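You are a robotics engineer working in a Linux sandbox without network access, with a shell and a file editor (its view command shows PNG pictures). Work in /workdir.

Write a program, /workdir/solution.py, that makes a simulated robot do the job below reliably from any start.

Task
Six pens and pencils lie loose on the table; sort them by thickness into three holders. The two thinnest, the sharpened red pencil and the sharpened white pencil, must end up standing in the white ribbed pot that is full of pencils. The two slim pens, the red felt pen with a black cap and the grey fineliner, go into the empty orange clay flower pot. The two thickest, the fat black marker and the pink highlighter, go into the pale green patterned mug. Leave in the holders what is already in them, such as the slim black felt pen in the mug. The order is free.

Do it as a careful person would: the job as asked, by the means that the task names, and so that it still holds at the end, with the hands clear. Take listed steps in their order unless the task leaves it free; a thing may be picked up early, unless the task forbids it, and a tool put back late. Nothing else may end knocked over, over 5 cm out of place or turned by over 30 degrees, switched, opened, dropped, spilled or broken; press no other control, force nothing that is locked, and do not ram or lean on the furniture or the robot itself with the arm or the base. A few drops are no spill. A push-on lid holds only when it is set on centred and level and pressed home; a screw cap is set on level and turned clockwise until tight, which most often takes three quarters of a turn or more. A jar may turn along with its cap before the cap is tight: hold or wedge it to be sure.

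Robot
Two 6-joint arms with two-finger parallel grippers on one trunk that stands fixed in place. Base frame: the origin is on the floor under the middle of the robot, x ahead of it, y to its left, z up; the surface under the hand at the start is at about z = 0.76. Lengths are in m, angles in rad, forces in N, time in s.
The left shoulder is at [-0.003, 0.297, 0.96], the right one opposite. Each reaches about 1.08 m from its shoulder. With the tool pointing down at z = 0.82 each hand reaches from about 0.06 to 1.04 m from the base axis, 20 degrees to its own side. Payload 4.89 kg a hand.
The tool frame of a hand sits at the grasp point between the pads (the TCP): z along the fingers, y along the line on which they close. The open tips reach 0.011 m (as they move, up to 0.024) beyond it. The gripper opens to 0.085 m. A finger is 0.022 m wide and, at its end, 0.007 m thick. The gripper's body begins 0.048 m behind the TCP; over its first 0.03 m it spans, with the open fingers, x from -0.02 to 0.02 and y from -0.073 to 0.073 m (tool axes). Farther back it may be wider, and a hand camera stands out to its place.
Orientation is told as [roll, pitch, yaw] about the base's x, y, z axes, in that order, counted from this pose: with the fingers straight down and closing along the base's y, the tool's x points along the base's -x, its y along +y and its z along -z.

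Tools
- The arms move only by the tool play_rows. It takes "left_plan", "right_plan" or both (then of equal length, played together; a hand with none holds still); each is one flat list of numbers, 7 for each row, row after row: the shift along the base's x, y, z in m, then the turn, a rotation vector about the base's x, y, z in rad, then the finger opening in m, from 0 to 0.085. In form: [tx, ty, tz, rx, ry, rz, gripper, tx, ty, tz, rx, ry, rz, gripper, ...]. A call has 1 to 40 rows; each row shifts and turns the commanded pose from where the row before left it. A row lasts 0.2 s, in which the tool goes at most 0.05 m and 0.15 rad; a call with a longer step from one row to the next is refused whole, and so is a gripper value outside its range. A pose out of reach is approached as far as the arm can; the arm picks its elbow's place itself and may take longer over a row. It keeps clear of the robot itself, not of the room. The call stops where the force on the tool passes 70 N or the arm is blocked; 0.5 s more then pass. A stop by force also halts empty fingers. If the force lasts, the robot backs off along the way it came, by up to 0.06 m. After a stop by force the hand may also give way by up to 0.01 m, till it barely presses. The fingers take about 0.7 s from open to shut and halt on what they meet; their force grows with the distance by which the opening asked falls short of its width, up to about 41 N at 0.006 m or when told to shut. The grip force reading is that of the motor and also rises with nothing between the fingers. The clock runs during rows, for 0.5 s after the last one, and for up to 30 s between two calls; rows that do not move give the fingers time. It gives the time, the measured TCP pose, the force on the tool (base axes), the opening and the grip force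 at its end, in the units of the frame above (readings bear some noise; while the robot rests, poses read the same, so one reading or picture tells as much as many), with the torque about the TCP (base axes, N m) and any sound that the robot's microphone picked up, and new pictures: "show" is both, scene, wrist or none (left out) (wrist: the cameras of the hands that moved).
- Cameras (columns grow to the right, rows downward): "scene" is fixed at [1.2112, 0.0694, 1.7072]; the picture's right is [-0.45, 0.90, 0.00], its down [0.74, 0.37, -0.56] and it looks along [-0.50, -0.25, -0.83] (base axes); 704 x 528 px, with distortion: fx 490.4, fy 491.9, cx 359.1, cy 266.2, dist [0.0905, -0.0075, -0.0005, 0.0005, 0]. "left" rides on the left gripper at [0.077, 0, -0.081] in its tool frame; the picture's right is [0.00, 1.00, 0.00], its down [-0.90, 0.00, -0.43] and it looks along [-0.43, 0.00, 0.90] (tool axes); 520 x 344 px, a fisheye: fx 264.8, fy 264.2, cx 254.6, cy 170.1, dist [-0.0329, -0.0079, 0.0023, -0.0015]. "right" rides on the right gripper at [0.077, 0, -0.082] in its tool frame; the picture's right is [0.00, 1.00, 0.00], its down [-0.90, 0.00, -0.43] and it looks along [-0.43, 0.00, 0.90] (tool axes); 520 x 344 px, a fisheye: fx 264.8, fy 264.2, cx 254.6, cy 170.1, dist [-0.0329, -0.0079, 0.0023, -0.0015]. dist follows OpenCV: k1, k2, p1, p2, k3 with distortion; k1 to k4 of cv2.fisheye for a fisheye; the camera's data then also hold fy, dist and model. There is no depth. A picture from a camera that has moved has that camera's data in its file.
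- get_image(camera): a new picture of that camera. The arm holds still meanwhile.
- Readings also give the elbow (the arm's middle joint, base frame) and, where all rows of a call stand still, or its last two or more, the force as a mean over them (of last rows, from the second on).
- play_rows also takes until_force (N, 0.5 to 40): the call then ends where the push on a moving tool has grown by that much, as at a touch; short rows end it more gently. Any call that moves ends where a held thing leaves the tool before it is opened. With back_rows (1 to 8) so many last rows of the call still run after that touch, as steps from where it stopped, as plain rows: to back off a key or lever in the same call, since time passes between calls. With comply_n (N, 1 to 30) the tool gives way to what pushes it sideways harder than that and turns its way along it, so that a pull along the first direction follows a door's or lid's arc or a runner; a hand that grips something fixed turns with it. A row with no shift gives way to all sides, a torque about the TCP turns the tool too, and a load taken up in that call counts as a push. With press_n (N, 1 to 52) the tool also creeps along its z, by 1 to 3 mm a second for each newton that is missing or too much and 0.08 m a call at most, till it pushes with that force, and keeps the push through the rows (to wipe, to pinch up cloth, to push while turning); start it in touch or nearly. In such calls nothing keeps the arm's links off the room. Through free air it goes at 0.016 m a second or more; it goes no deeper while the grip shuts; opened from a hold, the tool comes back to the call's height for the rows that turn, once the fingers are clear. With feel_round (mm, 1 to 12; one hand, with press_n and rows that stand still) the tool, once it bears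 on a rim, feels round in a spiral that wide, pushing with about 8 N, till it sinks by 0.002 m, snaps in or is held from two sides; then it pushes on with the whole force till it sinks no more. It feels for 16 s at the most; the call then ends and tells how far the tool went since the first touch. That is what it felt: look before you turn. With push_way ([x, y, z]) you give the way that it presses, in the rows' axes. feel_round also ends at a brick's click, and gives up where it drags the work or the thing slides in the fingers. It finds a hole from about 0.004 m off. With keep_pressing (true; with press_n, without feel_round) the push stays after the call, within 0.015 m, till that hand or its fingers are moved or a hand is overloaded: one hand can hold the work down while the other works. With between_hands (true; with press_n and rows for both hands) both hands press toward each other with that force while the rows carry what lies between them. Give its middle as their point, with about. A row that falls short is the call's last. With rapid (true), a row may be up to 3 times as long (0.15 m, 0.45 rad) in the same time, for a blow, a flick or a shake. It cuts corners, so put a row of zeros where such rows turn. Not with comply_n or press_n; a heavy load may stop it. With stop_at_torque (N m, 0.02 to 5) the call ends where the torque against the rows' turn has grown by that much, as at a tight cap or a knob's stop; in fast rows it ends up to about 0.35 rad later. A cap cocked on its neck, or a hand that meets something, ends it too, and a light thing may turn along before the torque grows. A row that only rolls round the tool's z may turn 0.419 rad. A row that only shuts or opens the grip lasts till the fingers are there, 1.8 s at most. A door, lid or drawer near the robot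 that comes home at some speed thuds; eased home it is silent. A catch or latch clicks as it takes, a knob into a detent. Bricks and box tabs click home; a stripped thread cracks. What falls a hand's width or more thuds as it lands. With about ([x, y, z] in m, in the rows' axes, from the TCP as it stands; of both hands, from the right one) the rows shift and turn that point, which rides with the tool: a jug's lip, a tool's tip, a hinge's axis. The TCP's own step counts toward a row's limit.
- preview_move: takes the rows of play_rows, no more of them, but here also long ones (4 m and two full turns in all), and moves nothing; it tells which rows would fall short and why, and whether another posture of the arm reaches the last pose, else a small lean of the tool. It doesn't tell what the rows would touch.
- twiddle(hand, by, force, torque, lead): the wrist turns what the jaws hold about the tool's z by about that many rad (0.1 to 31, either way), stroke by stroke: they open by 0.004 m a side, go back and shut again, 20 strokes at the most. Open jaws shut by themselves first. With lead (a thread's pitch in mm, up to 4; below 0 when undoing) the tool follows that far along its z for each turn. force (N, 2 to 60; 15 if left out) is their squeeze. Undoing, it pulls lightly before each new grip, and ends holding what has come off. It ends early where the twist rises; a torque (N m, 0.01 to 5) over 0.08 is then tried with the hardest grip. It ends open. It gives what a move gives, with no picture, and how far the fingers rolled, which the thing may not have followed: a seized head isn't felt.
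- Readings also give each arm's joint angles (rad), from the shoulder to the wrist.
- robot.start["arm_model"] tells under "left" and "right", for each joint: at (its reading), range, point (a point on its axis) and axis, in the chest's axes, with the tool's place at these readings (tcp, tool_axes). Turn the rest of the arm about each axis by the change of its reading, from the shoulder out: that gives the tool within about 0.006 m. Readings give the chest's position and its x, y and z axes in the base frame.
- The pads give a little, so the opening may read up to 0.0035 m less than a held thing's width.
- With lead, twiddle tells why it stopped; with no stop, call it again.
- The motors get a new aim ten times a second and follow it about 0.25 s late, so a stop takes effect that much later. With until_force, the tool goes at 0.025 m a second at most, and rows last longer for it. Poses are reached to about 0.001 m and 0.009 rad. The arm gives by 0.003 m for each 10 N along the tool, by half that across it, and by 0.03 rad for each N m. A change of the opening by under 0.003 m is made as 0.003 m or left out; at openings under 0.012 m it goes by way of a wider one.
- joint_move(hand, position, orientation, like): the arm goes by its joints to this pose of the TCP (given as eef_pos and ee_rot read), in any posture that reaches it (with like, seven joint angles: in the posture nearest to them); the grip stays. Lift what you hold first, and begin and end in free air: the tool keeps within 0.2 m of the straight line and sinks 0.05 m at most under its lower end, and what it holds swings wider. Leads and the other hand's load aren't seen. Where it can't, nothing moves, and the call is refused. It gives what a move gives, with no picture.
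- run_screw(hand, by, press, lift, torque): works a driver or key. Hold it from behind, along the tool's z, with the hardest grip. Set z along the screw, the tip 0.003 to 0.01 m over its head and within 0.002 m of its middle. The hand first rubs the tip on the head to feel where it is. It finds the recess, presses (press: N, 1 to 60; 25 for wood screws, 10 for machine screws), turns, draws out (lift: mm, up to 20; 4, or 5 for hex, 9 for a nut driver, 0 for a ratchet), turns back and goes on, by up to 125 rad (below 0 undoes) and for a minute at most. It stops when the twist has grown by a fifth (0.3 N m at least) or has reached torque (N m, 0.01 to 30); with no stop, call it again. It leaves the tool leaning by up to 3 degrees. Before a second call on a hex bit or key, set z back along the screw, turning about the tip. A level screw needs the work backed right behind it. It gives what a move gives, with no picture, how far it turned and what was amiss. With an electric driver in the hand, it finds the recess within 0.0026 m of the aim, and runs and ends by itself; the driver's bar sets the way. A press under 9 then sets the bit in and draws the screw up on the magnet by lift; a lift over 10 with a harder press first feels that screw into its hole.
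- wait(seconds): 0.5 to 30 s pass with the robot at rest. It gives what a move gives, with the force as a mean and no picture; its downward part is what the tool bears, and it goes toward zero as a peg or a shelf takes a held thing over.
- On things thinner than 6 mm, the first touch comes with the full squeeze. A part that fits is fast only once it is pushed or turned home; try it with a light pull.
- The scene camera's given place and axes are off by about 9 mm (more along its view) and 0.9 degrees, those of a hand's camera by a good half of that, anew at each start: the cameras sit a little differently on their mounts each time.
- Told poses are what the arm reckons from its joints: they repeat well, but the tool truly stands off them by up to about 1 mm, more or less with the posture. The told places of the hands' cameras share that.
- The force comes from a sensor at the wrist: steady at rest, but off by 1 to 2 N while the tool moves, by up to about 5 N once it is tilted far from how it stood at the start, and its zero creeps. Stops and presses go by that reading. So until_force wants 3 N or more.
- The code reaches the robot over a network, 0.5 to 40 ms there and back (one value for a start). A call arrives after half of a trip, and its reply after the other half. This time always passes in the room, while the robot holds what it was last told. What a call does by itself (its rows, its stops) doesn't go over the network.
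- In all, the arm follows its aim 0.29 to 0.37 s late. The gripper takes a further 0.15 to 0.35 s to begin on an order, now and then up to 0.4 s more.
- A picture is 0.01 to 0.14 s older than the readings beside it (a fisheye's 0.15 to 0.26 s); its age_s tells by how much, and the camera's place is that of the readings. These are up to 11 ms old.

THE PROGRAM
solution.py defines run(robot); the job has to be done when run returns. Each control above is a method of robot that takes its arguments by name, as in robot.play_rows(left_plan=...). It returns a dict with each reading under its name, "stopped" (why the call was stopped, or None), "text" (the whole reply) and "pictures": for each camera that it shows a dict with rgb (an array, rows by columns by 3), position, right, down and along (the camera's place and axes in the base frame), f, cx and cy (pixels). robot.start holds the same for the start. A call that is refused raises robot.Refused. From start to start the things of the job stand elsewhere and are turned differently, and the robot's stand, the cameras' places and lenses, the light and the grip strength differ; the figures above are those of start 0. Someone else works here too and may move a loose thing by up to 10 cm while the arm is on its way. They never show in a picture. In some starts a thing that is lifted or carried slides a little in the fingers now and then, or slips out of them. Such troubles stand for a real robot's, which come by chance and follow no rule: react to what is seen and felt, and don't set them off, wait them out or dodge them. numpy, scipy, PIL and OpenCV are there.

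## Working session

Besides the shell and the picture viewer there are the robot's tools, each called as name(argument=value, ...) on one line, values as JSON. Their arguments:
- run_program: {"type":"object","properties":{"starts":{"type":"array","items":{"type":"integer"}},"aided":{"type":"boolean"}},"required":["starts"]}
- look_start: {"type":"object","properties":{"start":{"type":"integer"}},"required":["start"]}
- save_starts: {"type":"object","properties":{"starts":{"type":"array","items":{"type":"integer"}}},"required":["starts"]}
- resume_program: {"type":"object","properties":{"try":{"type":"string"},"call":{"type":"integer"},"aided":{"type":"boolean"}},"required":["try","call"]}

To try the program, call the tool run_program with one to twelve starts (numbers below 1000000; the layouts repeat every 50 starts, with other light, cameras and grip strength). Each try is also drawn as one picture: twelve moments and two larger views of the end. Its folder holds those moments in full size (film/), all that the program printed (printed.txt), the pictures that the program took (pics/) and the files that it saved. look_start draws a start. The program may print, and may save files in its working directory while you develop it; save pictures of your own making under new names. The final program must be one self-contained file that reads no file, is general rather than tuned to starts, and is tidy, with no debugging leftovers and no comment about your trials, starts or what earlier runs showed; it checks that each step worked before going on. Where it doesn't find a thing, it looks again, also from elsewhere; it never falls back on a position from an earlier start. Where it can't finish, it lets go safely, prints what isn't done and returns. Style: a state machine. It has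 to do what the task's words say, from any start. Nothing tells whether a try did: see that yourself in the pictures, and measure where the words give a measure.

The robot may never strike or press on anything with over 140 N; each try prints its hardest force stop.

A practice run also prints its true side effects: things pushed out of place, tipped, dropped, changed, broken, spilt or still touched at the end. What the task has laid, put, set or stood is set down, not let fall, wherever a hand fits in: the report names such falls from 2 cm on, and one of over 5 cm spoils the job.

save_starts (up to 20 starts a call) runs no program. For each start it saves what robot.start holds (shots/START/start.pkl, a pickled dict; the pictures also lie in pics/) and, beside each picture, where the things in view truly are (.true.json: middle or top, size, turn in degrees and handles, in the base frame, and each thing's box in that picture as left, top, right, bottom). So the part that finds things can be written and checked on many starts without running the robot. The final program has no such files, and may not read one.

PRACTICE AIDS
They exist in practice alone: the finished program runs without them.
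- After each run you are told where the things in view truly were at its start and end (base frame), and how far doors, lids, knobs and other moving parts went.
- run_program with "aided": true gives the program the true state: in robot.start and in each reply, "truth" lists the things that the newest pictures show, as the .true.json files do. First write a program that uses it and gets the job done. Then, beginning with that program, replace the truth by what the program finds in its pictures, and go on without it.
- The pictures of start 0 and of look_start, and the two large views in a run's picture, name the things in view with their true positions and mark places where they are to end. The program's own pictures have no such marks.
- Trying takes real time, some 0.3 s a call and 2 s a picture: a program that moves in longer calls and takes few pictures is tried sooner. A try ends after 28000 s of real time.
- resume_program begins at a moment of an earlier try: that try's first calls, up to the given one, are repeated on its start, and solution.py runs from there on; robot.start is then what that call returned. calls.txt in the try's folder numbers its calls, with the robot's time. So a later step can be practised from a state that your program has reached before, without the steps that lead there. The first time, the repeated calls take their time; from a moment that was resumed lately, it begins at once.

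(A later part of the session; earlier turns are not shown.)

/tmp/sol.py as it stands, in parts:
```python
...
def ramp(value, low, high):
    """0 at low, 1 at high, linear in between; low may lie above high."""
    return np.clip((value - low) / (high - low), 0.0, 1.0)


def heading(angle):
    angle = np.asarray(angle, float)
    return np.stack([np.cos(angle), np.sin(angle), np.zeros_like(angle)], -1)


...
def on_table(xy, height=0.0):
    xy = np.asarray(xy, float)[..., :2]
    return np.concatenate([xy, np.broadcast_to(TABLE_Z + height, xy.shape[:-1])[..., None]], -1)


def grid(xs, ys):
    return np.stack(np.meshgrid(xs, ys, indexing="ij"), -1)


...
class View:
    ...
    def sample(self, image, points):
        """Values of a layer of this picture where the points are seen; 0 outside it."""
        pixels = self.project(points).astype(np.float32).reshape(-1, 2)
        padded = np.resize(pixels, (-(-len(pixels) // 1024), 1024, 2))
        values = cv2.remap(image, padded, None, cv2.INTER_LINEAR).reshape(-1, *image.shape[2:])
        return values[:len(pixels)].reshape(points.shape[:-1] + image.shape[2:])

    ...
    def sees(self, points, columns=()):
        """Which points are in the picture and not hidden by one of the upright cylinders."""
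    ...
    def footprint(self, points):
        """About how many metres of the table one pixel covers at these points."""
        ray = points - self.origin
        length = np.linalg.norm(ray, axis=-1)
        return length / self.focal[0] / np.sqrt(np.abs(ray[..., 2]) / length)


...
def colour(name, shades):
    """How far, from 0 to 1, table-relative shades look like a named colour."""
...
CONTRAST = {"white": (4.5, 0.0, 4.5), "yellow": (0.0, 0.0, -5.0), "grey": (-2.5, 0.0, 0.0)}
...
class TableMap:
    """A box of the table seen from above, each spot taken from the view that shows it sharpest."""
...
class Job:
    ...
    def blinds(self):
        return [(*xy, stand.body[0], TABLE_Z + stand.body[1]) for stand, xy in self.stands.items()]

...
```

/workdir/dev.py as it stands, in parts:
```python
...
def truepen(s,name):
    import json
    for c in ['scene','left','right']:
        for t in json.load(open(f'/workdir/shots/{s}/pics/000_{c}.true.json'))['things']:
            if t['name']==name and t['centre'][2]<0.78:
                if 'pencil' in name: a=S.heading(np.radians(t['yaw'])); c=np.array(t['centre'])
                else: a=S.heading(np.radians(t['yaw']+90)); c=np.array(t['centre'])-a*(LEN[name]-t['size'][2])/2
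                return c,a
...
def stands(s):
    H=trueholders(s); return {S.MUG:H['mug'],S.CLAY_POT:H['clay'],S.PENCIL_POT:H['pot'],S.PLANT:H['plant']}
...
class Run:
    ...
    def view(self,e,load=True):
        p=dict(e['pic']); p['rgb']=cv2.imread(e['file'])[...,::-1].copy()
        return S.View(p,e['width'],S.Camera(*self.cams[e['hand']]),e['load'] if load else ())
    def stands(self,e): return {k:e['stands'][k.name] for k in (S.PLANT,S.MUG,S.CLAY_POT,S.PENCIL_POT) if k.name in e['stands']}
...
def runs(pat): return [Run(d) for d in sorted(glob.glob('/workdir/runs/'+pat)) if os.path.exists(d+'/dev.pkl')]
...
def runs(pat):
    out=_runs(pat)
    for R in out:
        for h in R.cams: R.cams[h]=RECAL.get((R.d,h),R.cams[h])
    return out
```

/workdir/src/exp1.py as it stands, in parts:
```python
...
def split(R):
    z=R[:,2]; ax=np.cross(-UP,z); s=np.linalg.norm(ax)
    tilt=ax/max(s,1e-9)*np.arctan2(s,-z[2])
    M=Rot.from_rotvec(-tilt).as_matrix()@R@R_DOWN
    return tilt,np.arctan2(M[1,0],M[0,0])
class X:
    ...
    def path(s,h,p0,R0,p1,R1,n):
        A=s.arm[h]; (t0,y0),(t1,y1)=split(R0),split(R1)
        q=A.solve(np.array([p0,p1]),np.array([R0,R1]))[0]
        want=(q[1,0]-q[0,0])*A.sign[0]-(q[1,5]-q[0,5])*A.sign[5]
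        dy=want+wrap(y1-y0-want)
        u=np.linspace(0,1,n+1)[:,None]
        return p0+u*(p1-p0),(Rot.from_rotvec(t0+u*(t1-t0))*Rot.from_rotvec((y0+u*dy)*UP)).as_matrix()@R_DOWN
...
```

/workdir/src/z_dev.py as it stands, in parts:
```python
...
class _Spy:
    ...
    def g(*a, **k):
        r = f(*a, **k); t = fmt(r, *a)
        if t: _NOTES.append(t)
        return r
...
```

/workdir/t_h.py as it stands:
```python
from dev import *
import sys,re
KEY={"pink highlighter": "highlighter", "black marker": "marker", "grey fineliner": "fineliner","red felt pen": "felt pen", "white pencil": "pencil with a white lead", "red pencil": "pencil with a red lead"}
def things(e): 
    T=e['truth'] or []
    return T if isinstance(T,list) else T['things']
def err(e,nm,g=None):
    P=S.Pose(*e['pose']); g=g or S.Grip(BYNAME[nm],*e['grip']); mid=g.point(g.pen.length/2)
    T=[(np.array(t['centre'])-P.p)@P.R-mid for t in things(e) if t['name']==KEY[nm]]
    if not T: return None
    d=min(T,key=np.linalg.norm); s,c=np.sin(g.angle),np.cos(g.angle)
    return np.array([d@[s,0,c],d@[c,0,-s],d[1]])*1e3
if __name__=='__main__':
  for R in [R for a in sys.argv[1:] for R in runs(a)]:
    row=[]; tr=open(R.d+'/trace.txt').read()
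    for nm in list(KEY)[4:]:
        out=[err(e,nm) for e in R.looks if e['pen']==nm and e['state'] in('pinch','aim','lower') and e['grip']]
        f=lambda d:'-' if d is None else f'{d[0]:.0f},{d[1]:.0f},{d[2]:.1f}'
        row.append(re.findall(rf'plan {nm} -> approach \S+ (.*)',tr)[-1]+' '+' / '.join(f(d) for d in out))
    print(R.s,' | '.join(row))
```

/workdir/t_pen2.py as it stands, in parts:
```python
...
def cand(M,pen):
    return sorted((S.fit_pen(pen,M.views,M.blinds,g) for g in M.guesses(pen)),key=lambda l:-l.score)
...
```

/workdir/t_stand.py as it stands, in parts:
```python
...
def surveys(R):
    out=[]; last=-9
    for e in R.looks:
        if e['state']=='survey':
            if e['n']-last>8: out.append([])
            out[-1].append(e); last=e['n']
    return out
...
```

```bash
cd /workdir; cat src/e_contents.py src/f_plans.py src/g_held.py src/z_dev.py src/zz_fault.py
```

```text
# ---------------------------------------------------------------------------------- inside a holder

def disc(size):
    return cv2.getStructuringElement(cv2.MORPH_ELLIPSE, (size, size))


def clutter(view, holder):
    """How far each pixel shows a pen, not the plain table or the holder's plain wall."""
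    light, red, blue = cv2.split(cv2.GaussianBlur(view.shades, (0, 0), 0.7))
    tinted = np.maximum(ramp(np.abs(blue - 0.01), 0.07, 0.15), ramp(np.abs(red + 0.03), 0.12, 0.2))
    if holder is CLAY_POT:
        tinted = np.minimum(tinted, 1 - colour("clay", view.shades))
    size, faintest = (27, 0.16) if holder is MUG else (15, 0.3)
    ridge = np.maximum(*(cv2.morphologyEx(light, kind, disc(size)) for kind in (cv2.MORPH_BLACKHAT, cv2.MORPH_TOPHAT)))
    shown = np.max([tinted, ramp(ridge / faintest, 1.0, 1.8), ramp(light, -1.8, -2.1)], 0)
    return cv2.morphologyEx(shown.astype(np.float32), cv2.MORPH_CLOSE, disc(5))


def standing_lines(holder, spacing, tilts):
    """Feet all over a holder's floor, each with every lean at these tilts (degrees): the feet and the axes."""
    across = np.arange(-holder.floor, holder.floor, spacing)
    feet = grid(across, across).reshape(-1, 2)
    feet = feet[np.linalg.norm(feet, axis=1) < holder.floor]
    ups = np.concatenate([leaning(np.linspace(0, 2 * np.pi, 6 + int(1.3 * tilt), endpoint=False), np.radians(tilt))
                          for tilt in tilts])
    return np.repeat(np.c_[feet, np.full(len(feet), FLOOR_HEIGHT)], len(ups), 0), np.tile(ups, (len(feet), 1))


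class Contents:
    """What stands in a holder, as cells that look filled from all sides. Points count from its foot."""
    CELL = 0.0025
    SPAN, HEIGHT = 0.11, 0.21

    def __init__(self, holder, xy, views, before=None):
        across = np.arange(-self.SPAN, self.SPAN, self.CELL)
        self.cells = np.stack(np.meshgrid(across, across, np.arange(0, self.HEIGHT, self.CELL), indexing="ij"), -1)
        radius, height = np.hypot(self.cells[..., 0], self.cells[..., 1]), self.cells[..., 2]
        possible = (radius < holder.room(height) + np.maximum(height - holder.rim, 0)) & (height < holder.top)
        possible &= radius < holder.outline[-1][0]
        points = self.cells[possible] + on_table(xy)
        total, count = 0.0, 0
        for view in views:
            visible = view.sees(points) & holder.shows(xy, points, view.origin)
            total = total + visible * np.log(0.02 + 0.98 * view.sample(clutter(view, holder), points))
            count = count + visible
        self.filled = np.zeros(possible.shape)
        self.filled[possible] = np.where(count > 0, np.exp(1.2 * total / np.maximum(count, 1)), 0.2)
        solid = ndimage.gaussian_filter(self.filled, 0.8) > 0.5
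        self.distance = ndimage.distance_transform_edt(~solid, self.CELL) if solid.any() else 1 + self.filled
        # A pen that was put in may be brushed, unlike those that were there: what is new counts half.
        self.added = self.filled - (self if before is None else before).filled
        self.crowding = ndimage.gaussian_filter(self.filled - 0.5 * self.added, 0.004 / self.CELL)

    def at(self, layer, points):
        cells = (points + [self.SPAN, self.SPAN, 0.0]) / self.CELL
        return ndimage.map_coordinates(layer, np.moveaxis(cells, -1, 0), order=1, mode="nearest")

    def felt_at(self, point):
        """Notes that a pen's tip met something here."""
        self.crowding += 3.0 * np.exp(-0.5 * np.sum(((self.cells - point) / 0.006) ** 2, -1))

    def newcomer(self, pen):
        """How clearly, from 0 to 1, something new and as long as the pen stands in the holder."""
        feet, ups = standing_lines(pen.holder, 0.004, range(0, 51, 3))
        return sum(self.at(self.added, feet + share * pen.length * ups) for share in np.linspace(0.3, 0.9, 12)).max() / 12

# ---------------------------------------------------------------------------------- grips and plans

TIP_GAP = 0.001             # between the fingertips' lowest corner and the table, once they are shut
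GRIP_ANGLES = {45: 0.0, 38: 0.15, 55: 0.15, 65: 0.4, 32: 0.5}      # degrees, and how much each is disliked


def shortfall(gap, wanted):
    return np.maximum(1 - gap / wanted, 0.0) ** 2


@dataclass(frozen=True)
class Grip:
    """How a pen sits in the fingers; for a search the numbers may be arrays."""
    pen: Pen
    angle: float            # from the tool's z toward its x
    reach: float            # from the pinch to the end that goes first, the tip
    slant: float = 0.0      # out of the plane of the pads

    @property
    def axes(self):
        """Toward the tip, toward the camera's side of the pen, and across it; in the tool frame."""
        angle, slant = np.broadcast_arrays(self.angle, self.slant)
        along = np.stack([np.sin(angle) * np.cos(slant), np.sin(slant), np.cos(angle) * np.cos(slant)], -1)
        side = np.stack([np.cos(angle), np.zeros_like(angle), -np.sin(angle)], -1)
        return along, side, np.cross(along, side)

    def point(self, from_tip):
        """Points on the pen's axis, in the tool frame."""
        along, side, _ = self.axes
        past_pinch = np.asarray(self.reach - from_tip)[..., None]
        return FINGERTIP_CORNER + (self.pen.radius - TIP_GAP) * side + past_pinch * along

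    @property
    def tip(self):
        return self.point(0.0)

    @property
    def balls(self):
        centres = self.point(np.linspace(0.0, self.pen.length, 24))
        return np.c_[centres, np.full(len(centres), self.pen.radius)]

    def pose(self, tip, toward_tip, hand_side):
        """The tool's pose that puts the tip at a point, with the hand on one side of the pen."""
        turn = np.stack([toward_tip, hand_side, np.cross(toward_tip, hand_side)], -1) @ np.array(self.axes)
        return Pose(tip - turn @ self.tip, turn)


@dataclass
class Pick:
    """A way to take a lying pen: by the end that its axis points to (0) or the other (1), off that axis by skew."""
    grip: Grip
    end: int
    skew: float

    @property
    def opening(self):
        return 2 * self.grip.pen.radius + 0.018

    def pose(self, lying):
        pen, azimuth = self.grip.pen, lying.azimuth + (1 - self.end) * np.pi
        pinch = on_table(lying.xy, pen.radius) + (pen.length / 2 - self.grip.reach) * heading(azimuth)
        toward_tip = heading(azimuth + self.skew)
        return self.grip.pose(pinch + self.grip.reach * toward_tip, toward_tip, UP)


LOOK_HEIGHT = 0.11


def plan_picks(body, hand, pen, lying, table, columns, failed):
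    """The ways in which this hand can take the pen, as (cost, pick), best first; unlike those that failed."""
    free, picks = table.free_space(pen, lying), []
    for (degrees, dislike), end, skew in product(GRIP_ANGLES.items(), (0, 1), (0.0, -0.14, 0.14)):
        pick = Pick(Grip(pen, np.radians(degrees), pen.length - pen.tails[end]), end, skew)
        poses = pick.pose(lying).shifted(np.array([[0.0], [0.05], [LOOK_HEIGHT]]) * UP)
        gap = body.clearance(hand, poses, columns, pick.opening, table=False).min()
        centres, radii, slack = body.balls(hand, poses, pick.opening)
        lowest = centres[0, :, 2] - radii - TABLE_Z
        aside = table.at(free, centres[:1, :, :2], outside=1.0)[0] - radii
        litter = (shortfall(np.maximum(aside, 0), 0.01) * ramp(lowest, 0.06, 0.0)).max()
        if gap > 0.004 and slack.min() > 0.04 and lowest[radii > 0.03].min() > 0.03:
            cost = dislike + (0.8 if pen.sharpened else 0.1) * end + 2 * abs(skew) + 3 * litter
            cost += 2 * shortfall(gap, 0.04) + shortfall(slack.min(), 0.15)
            cost += sum(0.4 + 0.4 * (old.grip == pick.grip) for old in failed if (old.grip.pen, old.end) == (pen, end))
            picks.append((cost, pick))
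    return sorted(picks, key=lambda entry: entry[0])


@dataclass
class Berth:
    """Where a pen is to stand: the place of its tip on the floor, its upward axis and the hand's side of it."""
    foot: np.ndarray
    up: np.ndarray
    side: np.ndarray
    depth: float            # from where the tip is clear of everything in the holder to the floor
    cost: float

    def pose(self, grip, raised=0.0):
        return grip.pose(self.foot + raised * self.up, -self.up, self.side)

    def entry(self, grip):
        return self.pose(grip, self.depth)


def release_opening(pen):
    return 2 * pen.radius + 0.008


def free_lines(pen, contents):
    """The lines down to a holder's floor that keep the pen best clear: their feet, axes and costs."""
    holder = pen.holder
    feet, ups = standing_lines(holder, 0.003, (5, 9, 13, 18, 24))
    at_rim = feet + ups * (holder.rim - FLOOR_HEIGHT) / ups[:, 2:]
    foot_gap, rim_gap = (holder.room(p[:, 2]) - np.hypot(p[:, 0], p[:, 1]) - pen.radius for p in (feet, at_rim))
    fits = (foot_gap > 0.002) & (rim_gap > 0.005)
    feet, ups, at_rim, foot_gap, rim_gap = (a[fits] for a in (feet, ups, at_rim, foot_gap, rim_gap))
    flank = unit(np.cross(ups, UP))
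    crowding = np.max([sum(contents.at(contents.crowding, feet + pen.radius * side + height * ups)
                           for height in np.arange(0.004, 0.2, 0.005))
                       for side in (flank, -flank, np.cross(ups, flank), np.cross(flank, ups))], 0)
    # Let go, a pen tips over until it meets the rim; if it meets it sidelong, it slides on along it.
    ahead, sidelong = dot(at_rim, np.cross(UP, flank)), dot(at_rim, flank)
    topple = np.sqrt(holder.inner ** 2 - sidelong ** 2) - ahead - pen.radius
    cost = 0.5 * crowding + shortfall(foot_gap, 0.008) + 2 * shortfall(rim_gap, 0.013)
    cost += 10 * topple + 2.5 * (sidelong / holder.inner) ** 2
    best = np.argsort(cost)[:min(np.sum(cost < cost.min() + 3.0), 2500)]
    return feet[best], ups[best], cost[best]


def plan_berths(body, hand, grip, xy, contents, lines, columns):
    """The ways in which this hand can stand the gripped pen on one of the lines, best first."""
    holder, opening = grip.pen.holder, release_opening(grip.pen)
    sides = heading(np.radians(np.arange(0, 360, 15.0)))
    feet, ups, cost = (np.repeat(part, len(sides), 0) for part in lines)
    feet, sides = on_table(xy) + feet, np.tile(sides, (len(lines[0]), 1))
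    sides = unit(sides - dot(sides, ups)[:, None] * ups)
    poses = grip.pose(feet, -ups, sides)
    fingers = hand_balls(opening)
    fingers = fingers[fingers[:, 2] > -0.04]
    offsets = poses.carry(fingers[:, :3]) - on_table(xy)
    slack = body.arms[hand].solve(poses)[1]
    rough = cost + 3 * shortfall((holder.wall_gap(offsets) - fingers[:, 3]).min(1), 0.01) + 100 * (slack < 0.04)
    rough += shortfall((contents.at(contents.distance, offsets) - fingers[:, 3]).min(1), 0.008)
    short_list = np.argsort(rough)[:5000]
    poses, feet, ups, sides, cost, slack = (part[short_list] for part in (poses, feet, ups, sides, cost, slack))

    depths = (holder.top + 0.012 - FLOOR_HEIGHT) / ups[:, 2]
    centres, radii, _ = body.balls(hand, poses, opening, NO_LOAD)
    offsets = centres - on_table(xy)
    wall = (holder.wall_gap(offsets) - radii).min(1)
    gaps = contents.at(contents.distance, offsets) - radii
    touch = np.where(np.abs(offsets[..., :2]).max(-1) < contents.SPAN, gaps, 1.0).min(1)
    room = body.clearance(hand, poses, columns, opening, NO_LOAD)
    for share in (0.5, 1.0):
        raised = poses.shifted(share * depths[:, None] * ups)
        room = np.minimum(room, body.clearance(hand, raised, columns, opening, grip.balls))
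        slack = np.minimum(slack, body.arms[hand].solve(raised)[1])
    cost = cost + 3 * shortfall(wall, 0.01) + shortfall(touch, 0.008) + 2 * shortfall(room, 0.035)
    cost = np.where((wall > 0.002) & (room > 0.008) & (slack > 0.04), cost + shortfall(slack, 0.2), np.inf)
    return [Berth(feet[i], ups[i], sides[i], depths[i], cost[i]) for i in np.argsort(cost)[:40] if cost[i] < np.inf]


def camera_poses(target, outward, distances, aim):
    """Poses, of all rolls, whose camera sees the target along a ray given in the tool frame."""
    def frames(rays, rolls):
        first = unit(np.cross(rays, [0.0, 1.0, 0.0]))
        side = np.cos(rolls)[..., None] * first + np.sin(rolls)[..., None] * np.cross(rays, first)
        return np.stack([side, np.cross(rays, side), rays], -1)

    index, rolls, distances = np.array(list(product(range(len(outward)), np.radians(np.arange(0, 360, 20.0)),
                                                    distances))).T
    outward = outward[index.astype(int)]
    axes = frames(-outward, rolls) @ frames(unit(aim), np.array(0.0)).T
    return Pose(target + outward * distances[:, None] - axes @ LENS, axes), outward, distances


# ---------------------------------------------------------------------------------- the pen in the fingers

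SHADE_WEIGHTS = np.array([1.0, 3.0, 3.0], np.float32)
LIGHTING = np.array([1.2, 0.25, 0.25])        # how far light and shadow can shift a pen's shades


def unlike(difference, scale):
    """From 0 for equal shades toward 1 for those that differ by well over the scale."""
    return np.tanh(np.linalg.norm(difference * SHADE_WEIGHTS, axis=-1) / scale)


def lanes(view, middles, offsets):
    """The shades beside points of the tool frame, at each of some offsets along its y."""
    return [view.sample(view.shades, view.tool.carry(middles + [0.0, y, 0.0])) for y in offsets]


def matte(shades):
    """Shades in a form that a sheen changes little: the brightest channel, and the tint with its strength capped."""
    light, tint = shades[..., :1], shades[..., 1:]
    strength = np.linalg.norm(tint, axis=-1, keepdims=True)
    return np.concatenate([light + np.maximum(tint.max(-1, keepdims=True), 0), 0.6 * np.tanh(strength / 0.6) * unit(tint)], -1)


def fit_slant(view, grip):
    """Turns a grip sideways until the pen covers a smooth strip of the picture, with an edge on each side."""
    slants, offsets = (part.reshape(-1, 1) for part in np.meshgrid(np.arange(-0.16, 0.16, 0.003),
                                                                   np.arange(-0.002, 0.0021, 0.0004)))
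    middles = replace(grip, slant=slants).point(np.linspace(0.018, max(grip.reach - 0.026, 0.03), 30))
    score = 1.0
    for side in (-1, 1):
        inner, outer = lanes(view, middles + offsets[..., None] * [0, 1, 0],
                             side * (grip.pen.radius + np.array([-0.001, 0.001])))
        score = score * unlike(inner - outer, 1.0).mean(1) * (1 - unlike(np.diff(inner, axis=1), 0.5).mean(1)) ** 2
    best = score > 0.9 * score.max()
    return replace(grip, slant=float(np.mean(slants[best] + offsets[best] / grip.reach)))


class Likeness:
    """The colours along a freshly taken pen, by which it is found again if it gives way in the fingers."""

    def __init__(self, view, grip):
        self.grip = fit_slant(view, grip)
        stations = np.arange(0.001, grip.reach - 0.022, 0.001)
        self.stations = stations[view.frames(view.tool.carry(self.grip.point(stations)))]
        self.shades = self.along(view, self.grip)[0]

    def along(self, view, grip):
        """At the stations of a pen so gripped: its shades, its contrast to what is beside it, the pixels spanned."""
        middles = grip.point(self.stations)
        left, *inside, right = lanes(view, middles, grip.pen.radius * np.array([-1.5, -0.4, 0.0, 0.4, 1.5]))
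        shades = np.mean(inside, 0)
        contrast = np.maximum(unlike(shades - left, 0.3), unlike(shades - right, 0.3))
        points = view.tool.carry(middles)
        spans = np.linalg.norm(np.gradient(view.project(points), axis=-2), axis=-1) * view.frames(points)
        return matte(shades), contrast, spans

    def refit(self, view):
        """The grip that a new picture shows, and the share of the pen that matches there (0 to 1).

        Its weight makes a pen either slide toward its tip, or droop away from the camera.
        """
        grip = self.grip
        gives = np.arange(-1.1 * grip.reach, 0.03, 0.0005)[:, None]
        for _ in range(2):
            grip = fit_slant(view, grip)
            shades, contrast, spans = self.along(view, self.given_way(grip.slant, gives))
            change = shades - self.shades
            change -= np.clip(np.median(change[:, len(self.stations) // 2:], 1, keepdims=True), -LIGHTING, LIGHTING)
            allowed = [0.7, 0.1, 0.1] + 0.3 * np.linalg.norm(self.shades[:, 1:], axis=1, keepdims=True)
            match = np.exp(-0.5 * np.sum((change / allowed) ** 2, -1)) * contrast
            best = np.argmax(np.sum((match - 0.4) * spans, 1) - 200 * np.abs(gives[:, 0]))
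            grip = self.given_way(grip.slant, gives[best, 0])
        return grip, np.average(match[best], weights=spans[best] + 1e-9)

    def given_way(self, slant, by):
        grip = self.grip
        return Grip(grip.pen, grip.angle + np.minimum(by, 0) / grip.reach, grip.reach + np.maximum(by, 0), slant)



# ======================================================================== development only
import pickle as _pickle, time as _time, traceback as _tb
class _Spy:
    def __init__(self, robot):
        self._r, self.start, self.Refused, self.n, self.calls, self.state = robot, robot.start, robot.Refused, 0, [], ''
    def __getattr__(self, name):
        f = getattr(self._r, name)
        def call(**k):
            self.n += 1
            r = f(**k)
            self.calls.append(dict(n=self.n, name=name, state=self.state, stopped=r.get('stopped'), truth=r.get('truth'),
                                   reading={a: b for a, b in r.items() if a.startswith(('left_', 'right_', 'clock'))},
                                   text=r['text'] if name != 'get_image' and ('sound' in r['text'] or 'thud' in r['text'] or r.get('stopped')) else None))
            return r
        return call
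_NOTES = []
def _noted(f, fmt):
    def g(*a, **k):
        r = f(*a, **k); t = fmt(r, *a)
        if t: _NOTES.append(t)
        return r
    return g
Likeness.refit = _noted(Likeness.refit, lambda r, s, v: f"give {((r[0].angle - s.grip.angle) * s.grip.reach + r[0].reach - s.grip.reach) * 1e3:.1f} y {r[0].tip[1] * 1e3:.1f} m {r[1]:.2f}")
Contents.newcomer = _noted(Contents.newcomer, lambda r, *a: f"new {r:.2f}")
fit_rim = _noted(fit_rim, lambda r, h, v, near, w=0: f"rim {r[1]:.2f} off {np.linalg.norm(r[0] - near) * 1e3:.1f}" if w in (0.014, 0.004) else None)
Body.feel = _noted(Body.feel, lambda r, *a: f"short {r[1] * 1e3:.1f}{'' if r[0] else ' UNTOUCHED'}")
_find = TableMap.find
def _find_noted(self, pen, least, before=None):
    r = _find(self, pen, 0.0, before)
    if r: _NOTES.append(f"{pen.name.split()[-1]}:{r.score:.2f}" + ('' if r.score >= least else f"(no {np.round(r.xy, 2)})"))
    return r if r and r.score >= least else None
TableMap.find = _find_noted
class _Dev(Job):
    def __init__(self, robot):
        Job.__init__(self, robot); self.log = []; self.lines = []; self.count = 0
    def say(self, text, loud=False):
        self.lines.append(f"[{self.robot.n}|{self.body.reading['clock']:.0f}s] {text}")
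        if loud: print(self.lines[-1])
    def look(self):
        v = Job.look(self); P = self.body.pose(self.hand)
        self.log.append(dict(n=self.robot.n, state=self.robot.state, hand=self.hand, pen=self.pen and self.pen.name,
            pic={k: x for k, x in v.picture.items() if k != 'rgb'}, width=v.opening, load=v.load, pose=(v.tool.p, v.tool.R),
            grip=self.grip and (self.grip.angle, self.grip.reach, self.grip.slant), stands={k.name: x for k, x in self.stands.items()},
            berth=self.berth and (self.berth.foot, self.berth.side, self.berth.up), truth=self.robot.calls[-1]['truth']))
        return v
    def release(self):
        if self.robot.start.get('truth') and self.pen.sharpened: self.robot.state = 'lower'; self.look(); self.robot.state = 'release'
        return Job.release(self)
    def step(self, state):
        self.robot.state = state.__name__; t = _time.process_time(); self.count += 1
        nxt = Job.step(self, state); extra = ' '.join(_NOTES); _NOTES.clear()
        if state.__name__ == 'plan' and self.pick: extra = f"{self.hand} a{np.degrees(self.pick.grip.angle):.0f} end{self.pick.end} skew{self.pick.skew}"
        if state.__name__ == 'survey': extra += ' ' + str({k.name: np.round(x, 3).tolist() for k, x in self.stands.items()})
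        if state.__name__ == 'carry' and self.berth: extra = f"cost {self.berth.cost:.2f} up {np.round(self.berth.up, 2)}"
        self.say(f"{state.__name__} {self.pen and self.pen.name} -> {nxt and nxt.__name__} ({_time.process_time() - t:.1f}s) {extra}")
        return nxt
def run(robot):
    spy = _Spy(robot); job = _JOB(spy)
    try:
        job.run()
    except Exception:
        print(_tb.format_exc()[-1500:])
    finally:
        open('trace.txt', 'w').write('\n'.join(job.lines) + '\n')
        _pickle.dump(dict(looks=job.log, calls=spy.calls, cams={h: (c.mount, c.tint) for h, c in job.cameras.items()}), open('dev.pkl', 'wb'))
        print('states', job.count, 'tries', [job.tries[p] for p in PENS])
_JOB = _Dev
_FAULTS = ['moved', 'miss', 'holder_sight', 'holder_carry', 'drop_sight', 'drop_carry']
class _Faulty(_Dev):
    def __init__(self, robot):
        _Dev.__init__(self, robot)
        self.rng = np.random.default_rng(int(abs(robot.start['left_eef_pos'][0]) * 1e4) + int(np.asarray(robot.start['pictures']['left']['rgb']).sum()))
        self.faults = dict(zip(PENS, self.rng.permutation(_FAULTS))); print('faults', [str(f) for f in self.faults.values()])
        self.armed = False; move = self.body.move
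        def dropping(hand, way, stride=0.045):
            if not self.armed: return move(hand, way, stride)
            self.armed = False; rows = self.body.rows(hand, [self.body.pose(hand)] + way, stride); k = max(1, int(len(rows) * self.rng.uniform(0.1, 0.9)))
            self.body.play(hand, rows[:k]); self.body.set_fingers(hand, 0.03); self.body.set_fingers(hand, 0.0)
            self.say(f'DROP at {self.body.pose(hand).p}'); raise Blocked('injected drop')
        self.body.move = dropping
    def due(self, name):
        if self.faults.get(self.pen) == name: del self.faults[self.pen]; self.say('FAULT ' + name); return True
    def off(self, lo, hi): return self.rng.uniform(lo, hi) * heading(self.rng.uniform(0, 7))[:2]
    def plan(self):
        if self.due('moved'): l = self.lying[self.pen]; self.lying[self.pen] = Lying(l.xy + self.off(0.05, 0.1), l.azimuth + self.rng.uniform(-.5, .5), 1.0)
        return _Dev.plan(self)
    def pinch(self):
        if self.due('miss'):
            self.rise(0.02); self.grasp = self.grasp.shifted(0.03 * self.grasp.R[:, 1]); self.body.move(self.hand, [self.grasp.shifted(0.03 * UP)])
        return _Dev.pinch(self)
    def sight(self):
        if self.due('holder_sight'): self.stands[self.pen.holder] = self.stands[self.pen.holder] + self.off(0.04, 0.1)
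        self.armed = self.due('drop_sight')
        return _Dev.sight(self)
    def carry(self):
        if self.pen.holder is not PENCIL_POT and self.due('holder_carry'): self.stands[self.pen.holder] = self.stands[self.pen.holder] + self.off(0.02, 0.1)
        self.armed = self.due('drop_carry')
        return _Dev.carry(self)
_JOB = _Faulty
```

```bash
cd /workdir; cat t_stand.py | head -30; cat > t_prof.py <<'E'
from t_pen2 import *
import pickle
# cache cross-profiles and survey maps for pen-score work
out=[]
for R in [R for a in sys.argv[1:] for R in runs(a)]:
    SS=surveys(R)
    for k,L in enumerate(SS):
        if L[0]['width']<.08 or 0<k<len(SS)-1 or len(L)<6: continue
        out.append((R.d,k,len(SS)))
print(len(out),out)
E
python3 t_prof.py '011*' '01[2345]*'
```

```text
from dev import *
def cands(stand,views,taken):
    places=S.grid(np.arange(0.3,1.2,0.01),np.arange(-0.8,0.8,0.01)).reshape(-1,2)
    for other,xy in taken.items(): places=places[np.linalg.norm(places-xy,axis=1)>other.body[0]+0.035]
    scores,found=S.stand_scores(stand,views,places),[]
    while len(found)<5 and scores.max()>0.05:
        g=places[scores.argmax()]; xy,rim=S.fit_rim(stand,views,g,0.024) if stand.rim else (g,1.0)
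        found.append((scores.max()*rim**2,scores.max(),rim,*xy)); scores=np.where(np.linalg.norm(places-g,axis=1)<0.06,0.0,scores)
    return np.array(found).reshape(-1,5)
def surveys(R):
    out=[]; last=-9
    for e in R.looks:
        if e['state']=='survey':
            if e['n']-last>8: out.append([])
            out[-1].append(e); last=e['n']
    return out
if __name__=='__main__':
  for R in [R for a in sys.argv[1:] for R in runs(a)]:
   for L in surveys(R):
    if L[0]['width']<.08: continue
    V=[R.view(e) for e in L]; T=stands(R.s%50); taken={}; row=[]
    for st in (S.PLANT,S.CLAY_POT,S.PENCIL_POT,S.MUG):
        c=cands(st,V,taken); d=np.linalg.norm(c[:,3:]-T[st],axis=1); ok=d<(.05 if st is S.PLANT else .02); taken[st]=T[st]
        t=c[ok][:,0].max() if ok.any() else 0; f=c[d>.06]; f=f[f[:,0].argmax()] if len(f) else np.zeros(5)
        if t<4*f[0] or t==0: row.append(f"{st.name} x{T[st][0]:.2f} {t:.3f} vs {f[0]:.3f} at {f[3:].round(2)}")
    if row: print(R.s,L[0]['n'],row)
35 [('/workdir/runs/011_start121', 0, 1), ('/workdir/runs/011_start2222', 0, 1), ('/workdir/runs/011_start30323', 0, 1), ('/workdir/runs/011_start424', 0, 1), ('/workdir/runs/011_start500525', 0, 1), ('/workdir/runs/011_start627', 0, 1), ('/workdir/runs/011_start728', 0, 1), ('/workdir/runs/011_start9829', 0, 1), ('/workdir/runs/012_start11', 0, 1), ('/workdir/runs/012_start18', 0, 1), ('/workdir/runs/012_start30323', 0, 1), ('/workdir/runs/012_start627', 0, 1), ('/workdir/runs/012_start728', 0, 1), ('/workdir/runs/012_start9', 0, 1), ('/workdir/runs/013_start10030', 0, 1), ('/workdir/runs/013_start5035', 0, 1), ('/workdir/runs/013_start6036', 0, 1), ('/workdir/runs/013_start8038', 0, 1), ('/workdir/runs/013_start9', 0, 1), ('/workdir/runs/013_start9039', 0, 1), ('/workdir/runs/014_start1031',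 0, 4), ('/workdir/runs/014_start2032', 0, 2), ('/workdir/runs/014_start3033', 0, 4), ('/workdir/runs/014_start4034', 0, 3), ('/workdir/runs/014_start7037', 0, 6), ('/workdir/runs/015_start1031', 0, 7), ('/workdir/runs/015_start1031', 6, 7), ('/workdir/runs/015_start11000', 0, 4), ('/workdir/runs/015_start11000', 3, 4), ('/workdir/runs/015_start12001', 0, 4), ('/workdir/runs/015_start12001', 3, 4), ('/workdir/runs/015_start13002', 0, 9), ('/workdir/runs/015_start13002', 8, 9), ('/workdir/runs/015_start7037', 0, 4), ('/workdir/runs/015_start7037', 3, 4)]
```

```bash
cd /workdir; cat > t_prof.py <<'E'
from t_pen2 import *
np.set_printoptions(precision=2,suppress=True,linewidth=200)
def prof(M,pen,l,a0,a1):
    V=sorted((v for v in M.views if v.sees(S.on_table(l.xy)[None],M.blinds)[0]),key=lambda v:v.footprint(S.on_table(l.xy)))[:2]
    for v in V:
        a=S.heading(l.azimuth); b=np.cross(S.UP,a); g=S.grid(np.arange(-.018,.0181,.002),np.arange(a0,a1,.002))
        s=v.sample(v.shades,S.on_table(l.xy,pen.radius)+g[...,:1]*b+g[...,1:]*a).mean(1)
        print('  fp %.1f'%(v.footprint(S.on_table(l.xy))*1e3)); print('  ',s.T[0]); 
        if pen.name!='black marker': print('  ',s.T[1]); print('  ',s.T[2])
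for pat,name in (('014_start7037','white pencil'),('013_start5035','white pencil')):
    R=runs(pat)[0]; L=surveys(R)[0]; M=S.TableMap([R.view(e) for e in L],blinds(stands(R.s%50))); pen=BYNAME[name]
    c,_=truepen(R.s%50,KEY[pen.name]); l=[l for l in cand(M,pen) if np.linalg.norm(l.xy-c[:2])<.02][0]
    print(pat,name,l.score,l.xy); prof(M,pen,l,-.05,.05); prof(M,pen,l,-.065,-.056)
pen=BYNAME['black marker']
for R in runs('011*')+runs('012*'):
    L=surveys(R)[0]; M=S.TableMap([R.view(e) for e in L],blinds(stands(R.s%50))); c,_=truepen(R.s%50,KEY[pen.name]); C=cand(M,pen)
    for l in C:
        t=np.linalg.norm(l.xy-c[:2])<.02
        if (t and l.score<.76) or (np.linalg.norm(l.xy-c[:2])>.07 and l.score>.6): print(R.s,t,round(l.score,2)); prof(M,pen,l,-.05,.05)
E
python3 t_prof.py
```

```text
014_start7037 white pencil 0.36020573143016626 [0.47 0.2 ]
  fp 1.7
   [-0.05 -0.05 -0.05 -0.06 -0.07 -0.07 -0.07 -0.07 -0.03  0.02  0.02 -0.03 -0.05 -0.03 -0.02 -0.01  0.01  0.02  0.03]
   [ 0.01  0.01  0.01  0.01  0.    0.   -0.   -0.02 -0.03 -0.05 -0.05 -0.04 -0.02 -0.01 -0.01 -0.01 -0.01 -0.01 -0.01]
   [-0.01 -0.01 -0.01 -0.01 -0.01 -0.01 -0.    0.01  0.03  0.04  0.05  0.04  0.02  0.01  0.01  0.01  0.01  0.02  0.02]
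  fp 2.2
   [-0.01 -0.01 -0.01 -0.01 -0.01 -0.02 -0.01  0.03  0.06  0.02 -0.07 -0.11 -0.08 -0.04 -0.02 -0.    0.02  0.03  0.04]
   [ 0.01  0.01  0.01  0.01  0.01  0.   -0.01 -0.02 -0.03 -0.03 -0.03 -0.02 -0.01 -0.   -0.   -0.   -0.01 -0.01 -0.01]
   [-0.01 -0.01 -0.01 -0.01 -0.01 -0.01  0.    0.01  0.02  0.03  0.02  0.01  0.01  0.    0.    0.01  0.01  0.01  0.01]
  fp 1.7
   [-0.01 -0.02 -0.04 -0.06 -0.08 -0.09 -0.1  -0.1  -0.07 -0.05 -0.07 -0.1  -0.08 -0.04 -0.02 -0.01  0.    0.    0.  ]
   [ 0.01  0.01  0.01  0.02  0.02  0.03  0.04  0.05  0.06  0.07  0.07  0.07  0.04  0.02  0.01 -0.   -0.   -0.   -0.  ]
   [-0.01 -0.01 -0.02 -0.02 -0.02 -0.03 -0.06 -0.13 -0.24 -0.33 -0.34 -0.25 -0.12 -0.04 -0.01 -0.   -0.    0.    0.  ]
  fp 2.2
   [ 0.03  0.02  0.01 -0.01 -0.02 -0.03 -0.04 -0.06 -0.08 -0.11 -0.13 -0.13 -0.08 -0.04 -0.02 -0.    0.01  0.02  0.03]
   [ 0.    0.01  0.01  0.02  0.03  0.03  0.04  0.05  0.07  0.08  0.08  0.07  0.05  0.03  0.02  0.01  0.   -0.   -0.  ]
   [-0.01 -0.01 -0.01 -0.01 -0.02 -0.03 -0.06 -0.12 -0.2  -0.27 -0.28 -0.21 -0.11 -0.04 -0.02 -0.01 -0.01 -0.   -0.  ]
013_start5035 white pencil 0.3853458901131506 [0.26 0.29]
  fp 1.7
   [-0.07 -0.07 -0.08 -0.08 -0.09 -0.1  -0.12 -0.13 -0.04  0.01 -0.07 -0.15 -0.15 -0.13 -0.12 -0.1  -0.08 -0.07 -0.06]
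   [ 0.01  0.01  0.01  0.01  0.01  0.01  0.   -0.01 -0.04 -0.04 -0.03 -0.01 -0.    0.    0.    0.   -0.   -0.   -0.  ]
   [-0.01 -0.01 -0.01 -0.01 -0.01 -0.    0.    0.02  0.03  0.04  0.03  0.02  0.01  0.    0.   -0.    0.    0.    0.  ]
  fp 2.0
   [-0.07 -0.07 -0.07 -0.07 -0.07 -0.08 -0.07 -0.07 -0.07 -0.06 -0.02  0.01 -0.04 -0.13 -0.17 -0.16 -0.13 -0.11 -0.08]
   [ 0.01  0.01  0.01  0.01  0.01  0.01  0.01  0.01 -0.   -0.01 -0.03 -0.04 -0.03 -0.02 -0.01  0.    0.    0.   -0.  ]
   [-0.   -0.   -0.   -0.   -0.   -0.   -0.    0.    0.01  0.02  0.03  0.03  0.03  0.03  0.02  0.01  0.01  0.01  0.01]
  fp 1.7
   [-0.07 -0.08 -0.08 -0.08 -0.08 -0.1  -0.12 -0.18 -0.22 -0.21 -0.25 -0.27 -0.22 -0.17 -0.13 -0.13 -0.13 -0.12 -0.1 ]
   [-0.    0.    0.01  0.01  0.01  0.01  0.03  0.06  0.1   0.12  0.12  0.1   0.05  0.02  0.01  0.01  0.01  0.01  0.01]
   [-0.01 -0.01 -0.01 -0.01 -0.01 -0.02 -0.06 -0.16 -0.33 -0.43 -0.39 -0.23 -0.09 -0.03 -0.02 -0.01 -0.01 -0.01 -0.02]
  fp 2.0
   [-0.09 -0.09 -0.11 -0.11 -0.1  -0.11 -0.12 -0.12 -0.14 -0.15 -0.11 -0.02 -0.02 -0.1  -0.2  -0.24 -0.22 -0.17 -0.14]
   [0.   0.01 0.01 0.02 0.02 0.02 0.03 0.03 0.03 0.04 0.03 0.02 0.02 0.02 0.03 0.03 0.02 0.02 0.02]
   [-0.01 -0.01 -0.02 -0.03 -0.03 -0.03 -0.03 -0.03 -0.04 -0.07 -0.09 -0.11 -0.11 -0.09 -0.05 -0.03 -0.03 -0.02 -0.02]
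30323 False 0.62
  fp 1.6
   [-1.45 -1.28 -1.18 -1.15 -1.2  -1.32 -1.45 -1.6  -1.65 -1.78 -1.81 -1.26 -0.64 -0.44 -0.39 -0.41 -0.39 -0.28 -0.21]
  fp 2.5
   [-1.37 -1.27 -1.2  -1.19 -1.26 -1.37 -1.45 -1.58 -1.68 -1.73 -1.67 -1.23 -0.71 -0.45 -0.38 -0.37 -0.32 -0.23 -0.17]
500525 False 0.61
  fp 1.6
   [-0.16 -0.23 -0.35 -0.38 -0.39 -0.44 -0.6  -1.26 -1.89 -1.81 -1.65 -1.6  -1.46 -1.32 -1.18 -1.13 -1.18 -1.27 -1.43]
  fp 2.5
   [-0.15 -0.19 -0.27 -0.31 -0.29 -0.34 -0.54 -1.07 -1.64 -1.72 -1.63 -1.59 -1.46 -1.35 -1.27 -1.17 -1.15 -1.18 -1.26]
627 True 0.73
  fp 1.7
   [-0.04 -0.06 -0.08 -0.09 -0.13 -0.27 -0.57 -0.87 -0.86 -0.8  -0.96 -1.22 -0.97 -0.55 -0.35 -0.28 -0.25 -0.22 -0.18]
  fp 2.1
   [-0.19 -0.3  -0.44 -0.64 -0.89 -1.12 -1.21 -1.13 -0.97 -0.84 -0.73 -0.57 -0.38 -0.21 -0.12 -0.08 -0.07 -0.06 -0.04]
9829 True 0.74
  fp 1.7
   [ 0.02  0.01  0.   -0.   -0.02 -0.14 -0.41 -0.69 -0.75 -0.78 -1.06 -1.42 -1.13 -0.54 -0.24 -0.15 -0.13 -0.12 -0.11]
  fp 2.0
   [-0.13 -0.15 -0.18 -0.22 -0.32 -0.52 -0.85 -1.09 -1.08 -0.95 -0.83 -0.83 -0.8  -0.54 -0.26 -0.12 -0.08 -0.08 -0.08]
18 False 0.62
  fp 1.6
   [-1.47 -1.32 -1.21 -1.14 -1.23 -1.34 -1.46 -1.61 -1.65 -1.75 -1.76 -1.24 -0.66 -0.41 -0.35 -0.37 -0.35 -0.26 -0.2 ]
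  fp 2.5
   [-1.16 -1.09 -1.09 -1.12 -1.2  -1.29 -1.36 -1.49 -1.59 -1.64 -1.56 -1.11 -0.63 -0.41 -0.35 -0.34 -0.27 -0.16 -0.1 ]
627 True 0.74
  fp 1.7
   [-0.05 -0.07 -0.09 -0.11 -0.14 -0.28 -0.59 -0.86 -0.85 -0.81 -1.02 -1.21 -0.88 -0.45 -0.23 -0.17 -0.16 -0.15 -0.13]
  fp 2.1
   [-0.12 -0.2  -0.31 -0.46 -0.67 -0.92 -1.14 -1.2  -1.1  -0.94 -0.82 -0.72 -0.56 -0.36 -0.2  -0.11 -0.07 -0.06 -0.05]
```

```bash
cd /workdir; cat > t_pen3.py <<'E'
# close-up and survey scores for chosen pens under variants
from t_pen2 import *
from multiprocessing import Pool
import collections
def variant(k):
    exec(open('variants.py').read(),{'S':S,'np':np,'k':k})
def job(a):
    R,k=a; variant(k); R=runs(R)[0]; out=[]; st=blinds(stands(R.s%50)); SS=surveys(R)
    for pen in S.PENS:
        if not any(o in pen.name for o in os.environ['P'].split(',')): continue
        c,_=truepen(R.s%50,KEY[pen.name])
        for j,L in enumerate(SS):
            if L[0]['width']<.08 or 0<j<len(SS)-1 or len(L)<6: continue
            M=S.TableMap([R.view(e) for e in L],st); C=cand(M,pen)
            if j==0: out.append((pen.name,'true',max([l.score for l in C if np.linalg.norm(l.xy-c[:2])<.02]+[0]),R.s))
            out.append((pen.name,'false',max([l.score for l in C if np.linalg.norm(l.xy-c[:2])>.07]+[0]),R.s))
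        if R.d.split('/')[-1][:3] in ('014','015'): continue
        for e in [e for e in R.looks if e['state']=='approach' and e['pen']==pen.name][:2]:
            M=S.TableMap([R.view(e)],st,c[:2]-.22,c[:2]+.22); C=cand(M,pen); ok=[l for l in C if np.linalg.norm(l.xy-c[:2])<.02]
            out.append((pen.name,'near',ok[0].score if ok else 0,R.s))
            out.append((pen.name,'nearfalse',max([l.score for l in C if np.linalg.norm(l.xy-c[:2])>.07]+[0]),R.s))
        for e in [e for e in R.looks if e['state']=='confirm' and e['pen']==pen.name][:1]:
            if 'white' in pen.name or 'marker' in pen.name:
                L=[f for f in R.looks if f['state']=='confirm' and f['pen']==pen.name]; xy=R.stands(e)[pen.holder]
                M=S.TableMap([R.view(f) for f in L],st,xy-.22,xy+.22); out.append((pen.name,'confirmfalse',max([l.score for l in cand(M,pen)]+[0]),R.s))
    return out
if __name__=='__main__':
    D=[os.path.basename(R.d) for a in ('011*','01[2345]*') for R in runs(a)]
    for k in map(int,sys.argv[1:]):
        with Pool(int(os.environ.get('J',4))) as p: res=sum(p.map(job,[(d,k) for d in D]),[])
        G=collections.defaultdict(list)
        for n,t,s,st in res: G[n,t].append((round(float(s),2),st))
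        for (n,t),v in sorted(G.items()): print(k,n,t,sorted(v,reverse='false' in t)[:5])
E
cat > variants.py <<'E'
if k>=1:
    S.CONTRAST['white']={1:(3.5,-5.0,5.0),2:(2.5,-8.0,8.0),3:(4.5,-4.5,4.5)}[k]
    def band_evidence(view, pen, name, middles, across):
        blur = view.footprint(middles.reshape(-1, 3)[0])
        flank = pen.radius + 0.0015 + 1.2 * blur
        core = max(pen.radius - 0.0015 - blur, 0.0005)
        left, right, bl, br = (view.sample(view.shades, middles + q * across) for q in (core, -core, flank, -flank))
        way = S.CONTRAST.get(name, S.DARKER)
        rise = np.minimum((left - bl) @ way, (right - br) @ way)
        free=S.ramp(np.minimum(bl[...,0],br[...,0]),-1.2,-0.85)
        c=S.colour(name,(left+right)/2)
        if k>=2: c=np.maximum(c,(c+np.maximum(S.colour(name,left),S.colour(name,right)))/2)
        return np.clip(rise, 0, 1) * c*free
    S.band_evidence=band_evidence
E
nproc; free -g | head -2; time P=marker,white python3 t_pen3.py 0 1 2
```

```text
2
               total        used        free      shared  buff/cache   available
Mem:               3           0           3           0           0           3
0 black marker confirmfalse [(0.04, 2222), (0.02, 500525), (0.0, 30323), (0.0, 30323), (0.0, 10030)]
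0 black marker false [(0.68, 10030), (0.65, 13002), (0.64, 9039), (0.62, 30323), (0.62, 18)]
0 black marker near [(0.92, 10030), (0.98, 11), (0.98, 11), (0.98, 30323), (0.99, 30323)]
0 black marker nearfalse [(0.43, 9), (0.42, 6036), (0.42, 9), (0.41, 500525), (0.35, 8038)]
0 black marker true [(0.66, 1031), (0.67, 1031), (0.73, 627), (0.74, 627), (0.74, 9829)]
0 white pencil confirmfalse [(0.32, 11), (0.27, 9829), (0.04, 30323), (0.04, 2222), (0.0, 500525)]
0 white pencil false [(0.3, 13002), (0.26, 2222), (0.09, 8038), (0.09, 18), (0.08, 11000)]
0 white pencil near [(0.9, 5035), (0.91, 5035), (0.92, 500525), (0.93, 121), (0.95, 8038)]
0 white pencil nearfalse [(0.12, 18), (0.0, 500525), (0.0, 500525), (0.0, 30323), (0.0, 30323)]
0 white pencil true [(0.33, 7037), (0.36, 7037), (0.39, 5035), (0.56, 9039), (0.58, 500525)]
1 black marker confirmfalse [(0.04, 2222), (0.02, 500525), (0.0, 30323), (0.0, 30323), (0.0, 10030)]
1 black marker false [(0.57, 13002), (0.56, 13002), (0.56, 11), (0.56, 9), (0.55, 6036)]
1 black marker near [(0.92, 10030), (0.97, 424), (0.98, 11), (0.98, 11), (0.99, 10030)]
1 black marker nearfalse [(0.43, 9), (0.42, 6036), (0.42, 9), (0.41, 500525), (0.35, 2222)]
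1 black marker true [(0.66, 1031), (0.67, 1031), (0.73, 627), (0.74, 627), (0.74, 9829)]
1 white pencil confirmfalse [(0.08, 11), (0.08, 9), (0.04, 30323), (0.04, 2222), (0.0, 500525)]
1 white pencil false [(0.31, 13002), (0.26, 2222), (0.11, 8038), (0.09, 11000), (0.09, 18)]
1 white pencil near [(0.92, 5035), (0.93, 5035), (0.95, 121), (0.96, 8038), (0.97, 18)]
1 white pencil nearfalse [(0.13, 18), (0.0, 500525), (0.0, 500525), (0.0, 30323), (0.0, 30323)]
1 white pencil true [(0.41, 7037), (0.44, 5035), (0.45, 7037), (0.68, 9039), (0.69, 627)]
2 black marker confirmfalse [(0.06, 2222), (0.03, 500525), (0.0, 30323), (0.0, 30323), (0.0, 10030)]
2 black marker false [(0.59, 13002), (0.58, 13002), (0.56, 11), (0.55, 6036), (0.55, 5035)]
2 black marker near [(0.93, 10030), (0.97, 424), (0.98, 11), (0.98, 30323), (0.98, 30323)]
2 black marker nearfalse [(0.54, 6036), (0.53, 9), (0.52, 9), (0.51, 500525), (0.47, 2222)]
2 black marker true [(0.76, 1031), (0.76, 10030), (0.78, 1031), (0.79, 9039), (0.79, 11000)]
2 white pencil confirmfalse [(0.1, 9), (0.09, 11), (0.04, 30323), (0.04, 2222), (0.0, 500525)]
2 white pencil false [(0.14, 7037), (0.12, 8038), (0.1, 13002), (0.1, 11000), (0.09, 18)]
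2 white pencil near [(0.92, 5035), (0.95, 5035), (0.96, 121), (0.97, 8038), (0.98, 2222)]
2 white pencil nearfalse [(0.15, 18), (0.15, 18), (0.0, 500525), (0.0, 500525), (0.0, 30323)]
2 white pencil true [(0.49, 5035), (0.51, 7037), (0.54, 7037), (0.75, 627), (0.76, 627)]
real	1m23.766s
user	2m35.652s
sys	0m3.877s
```

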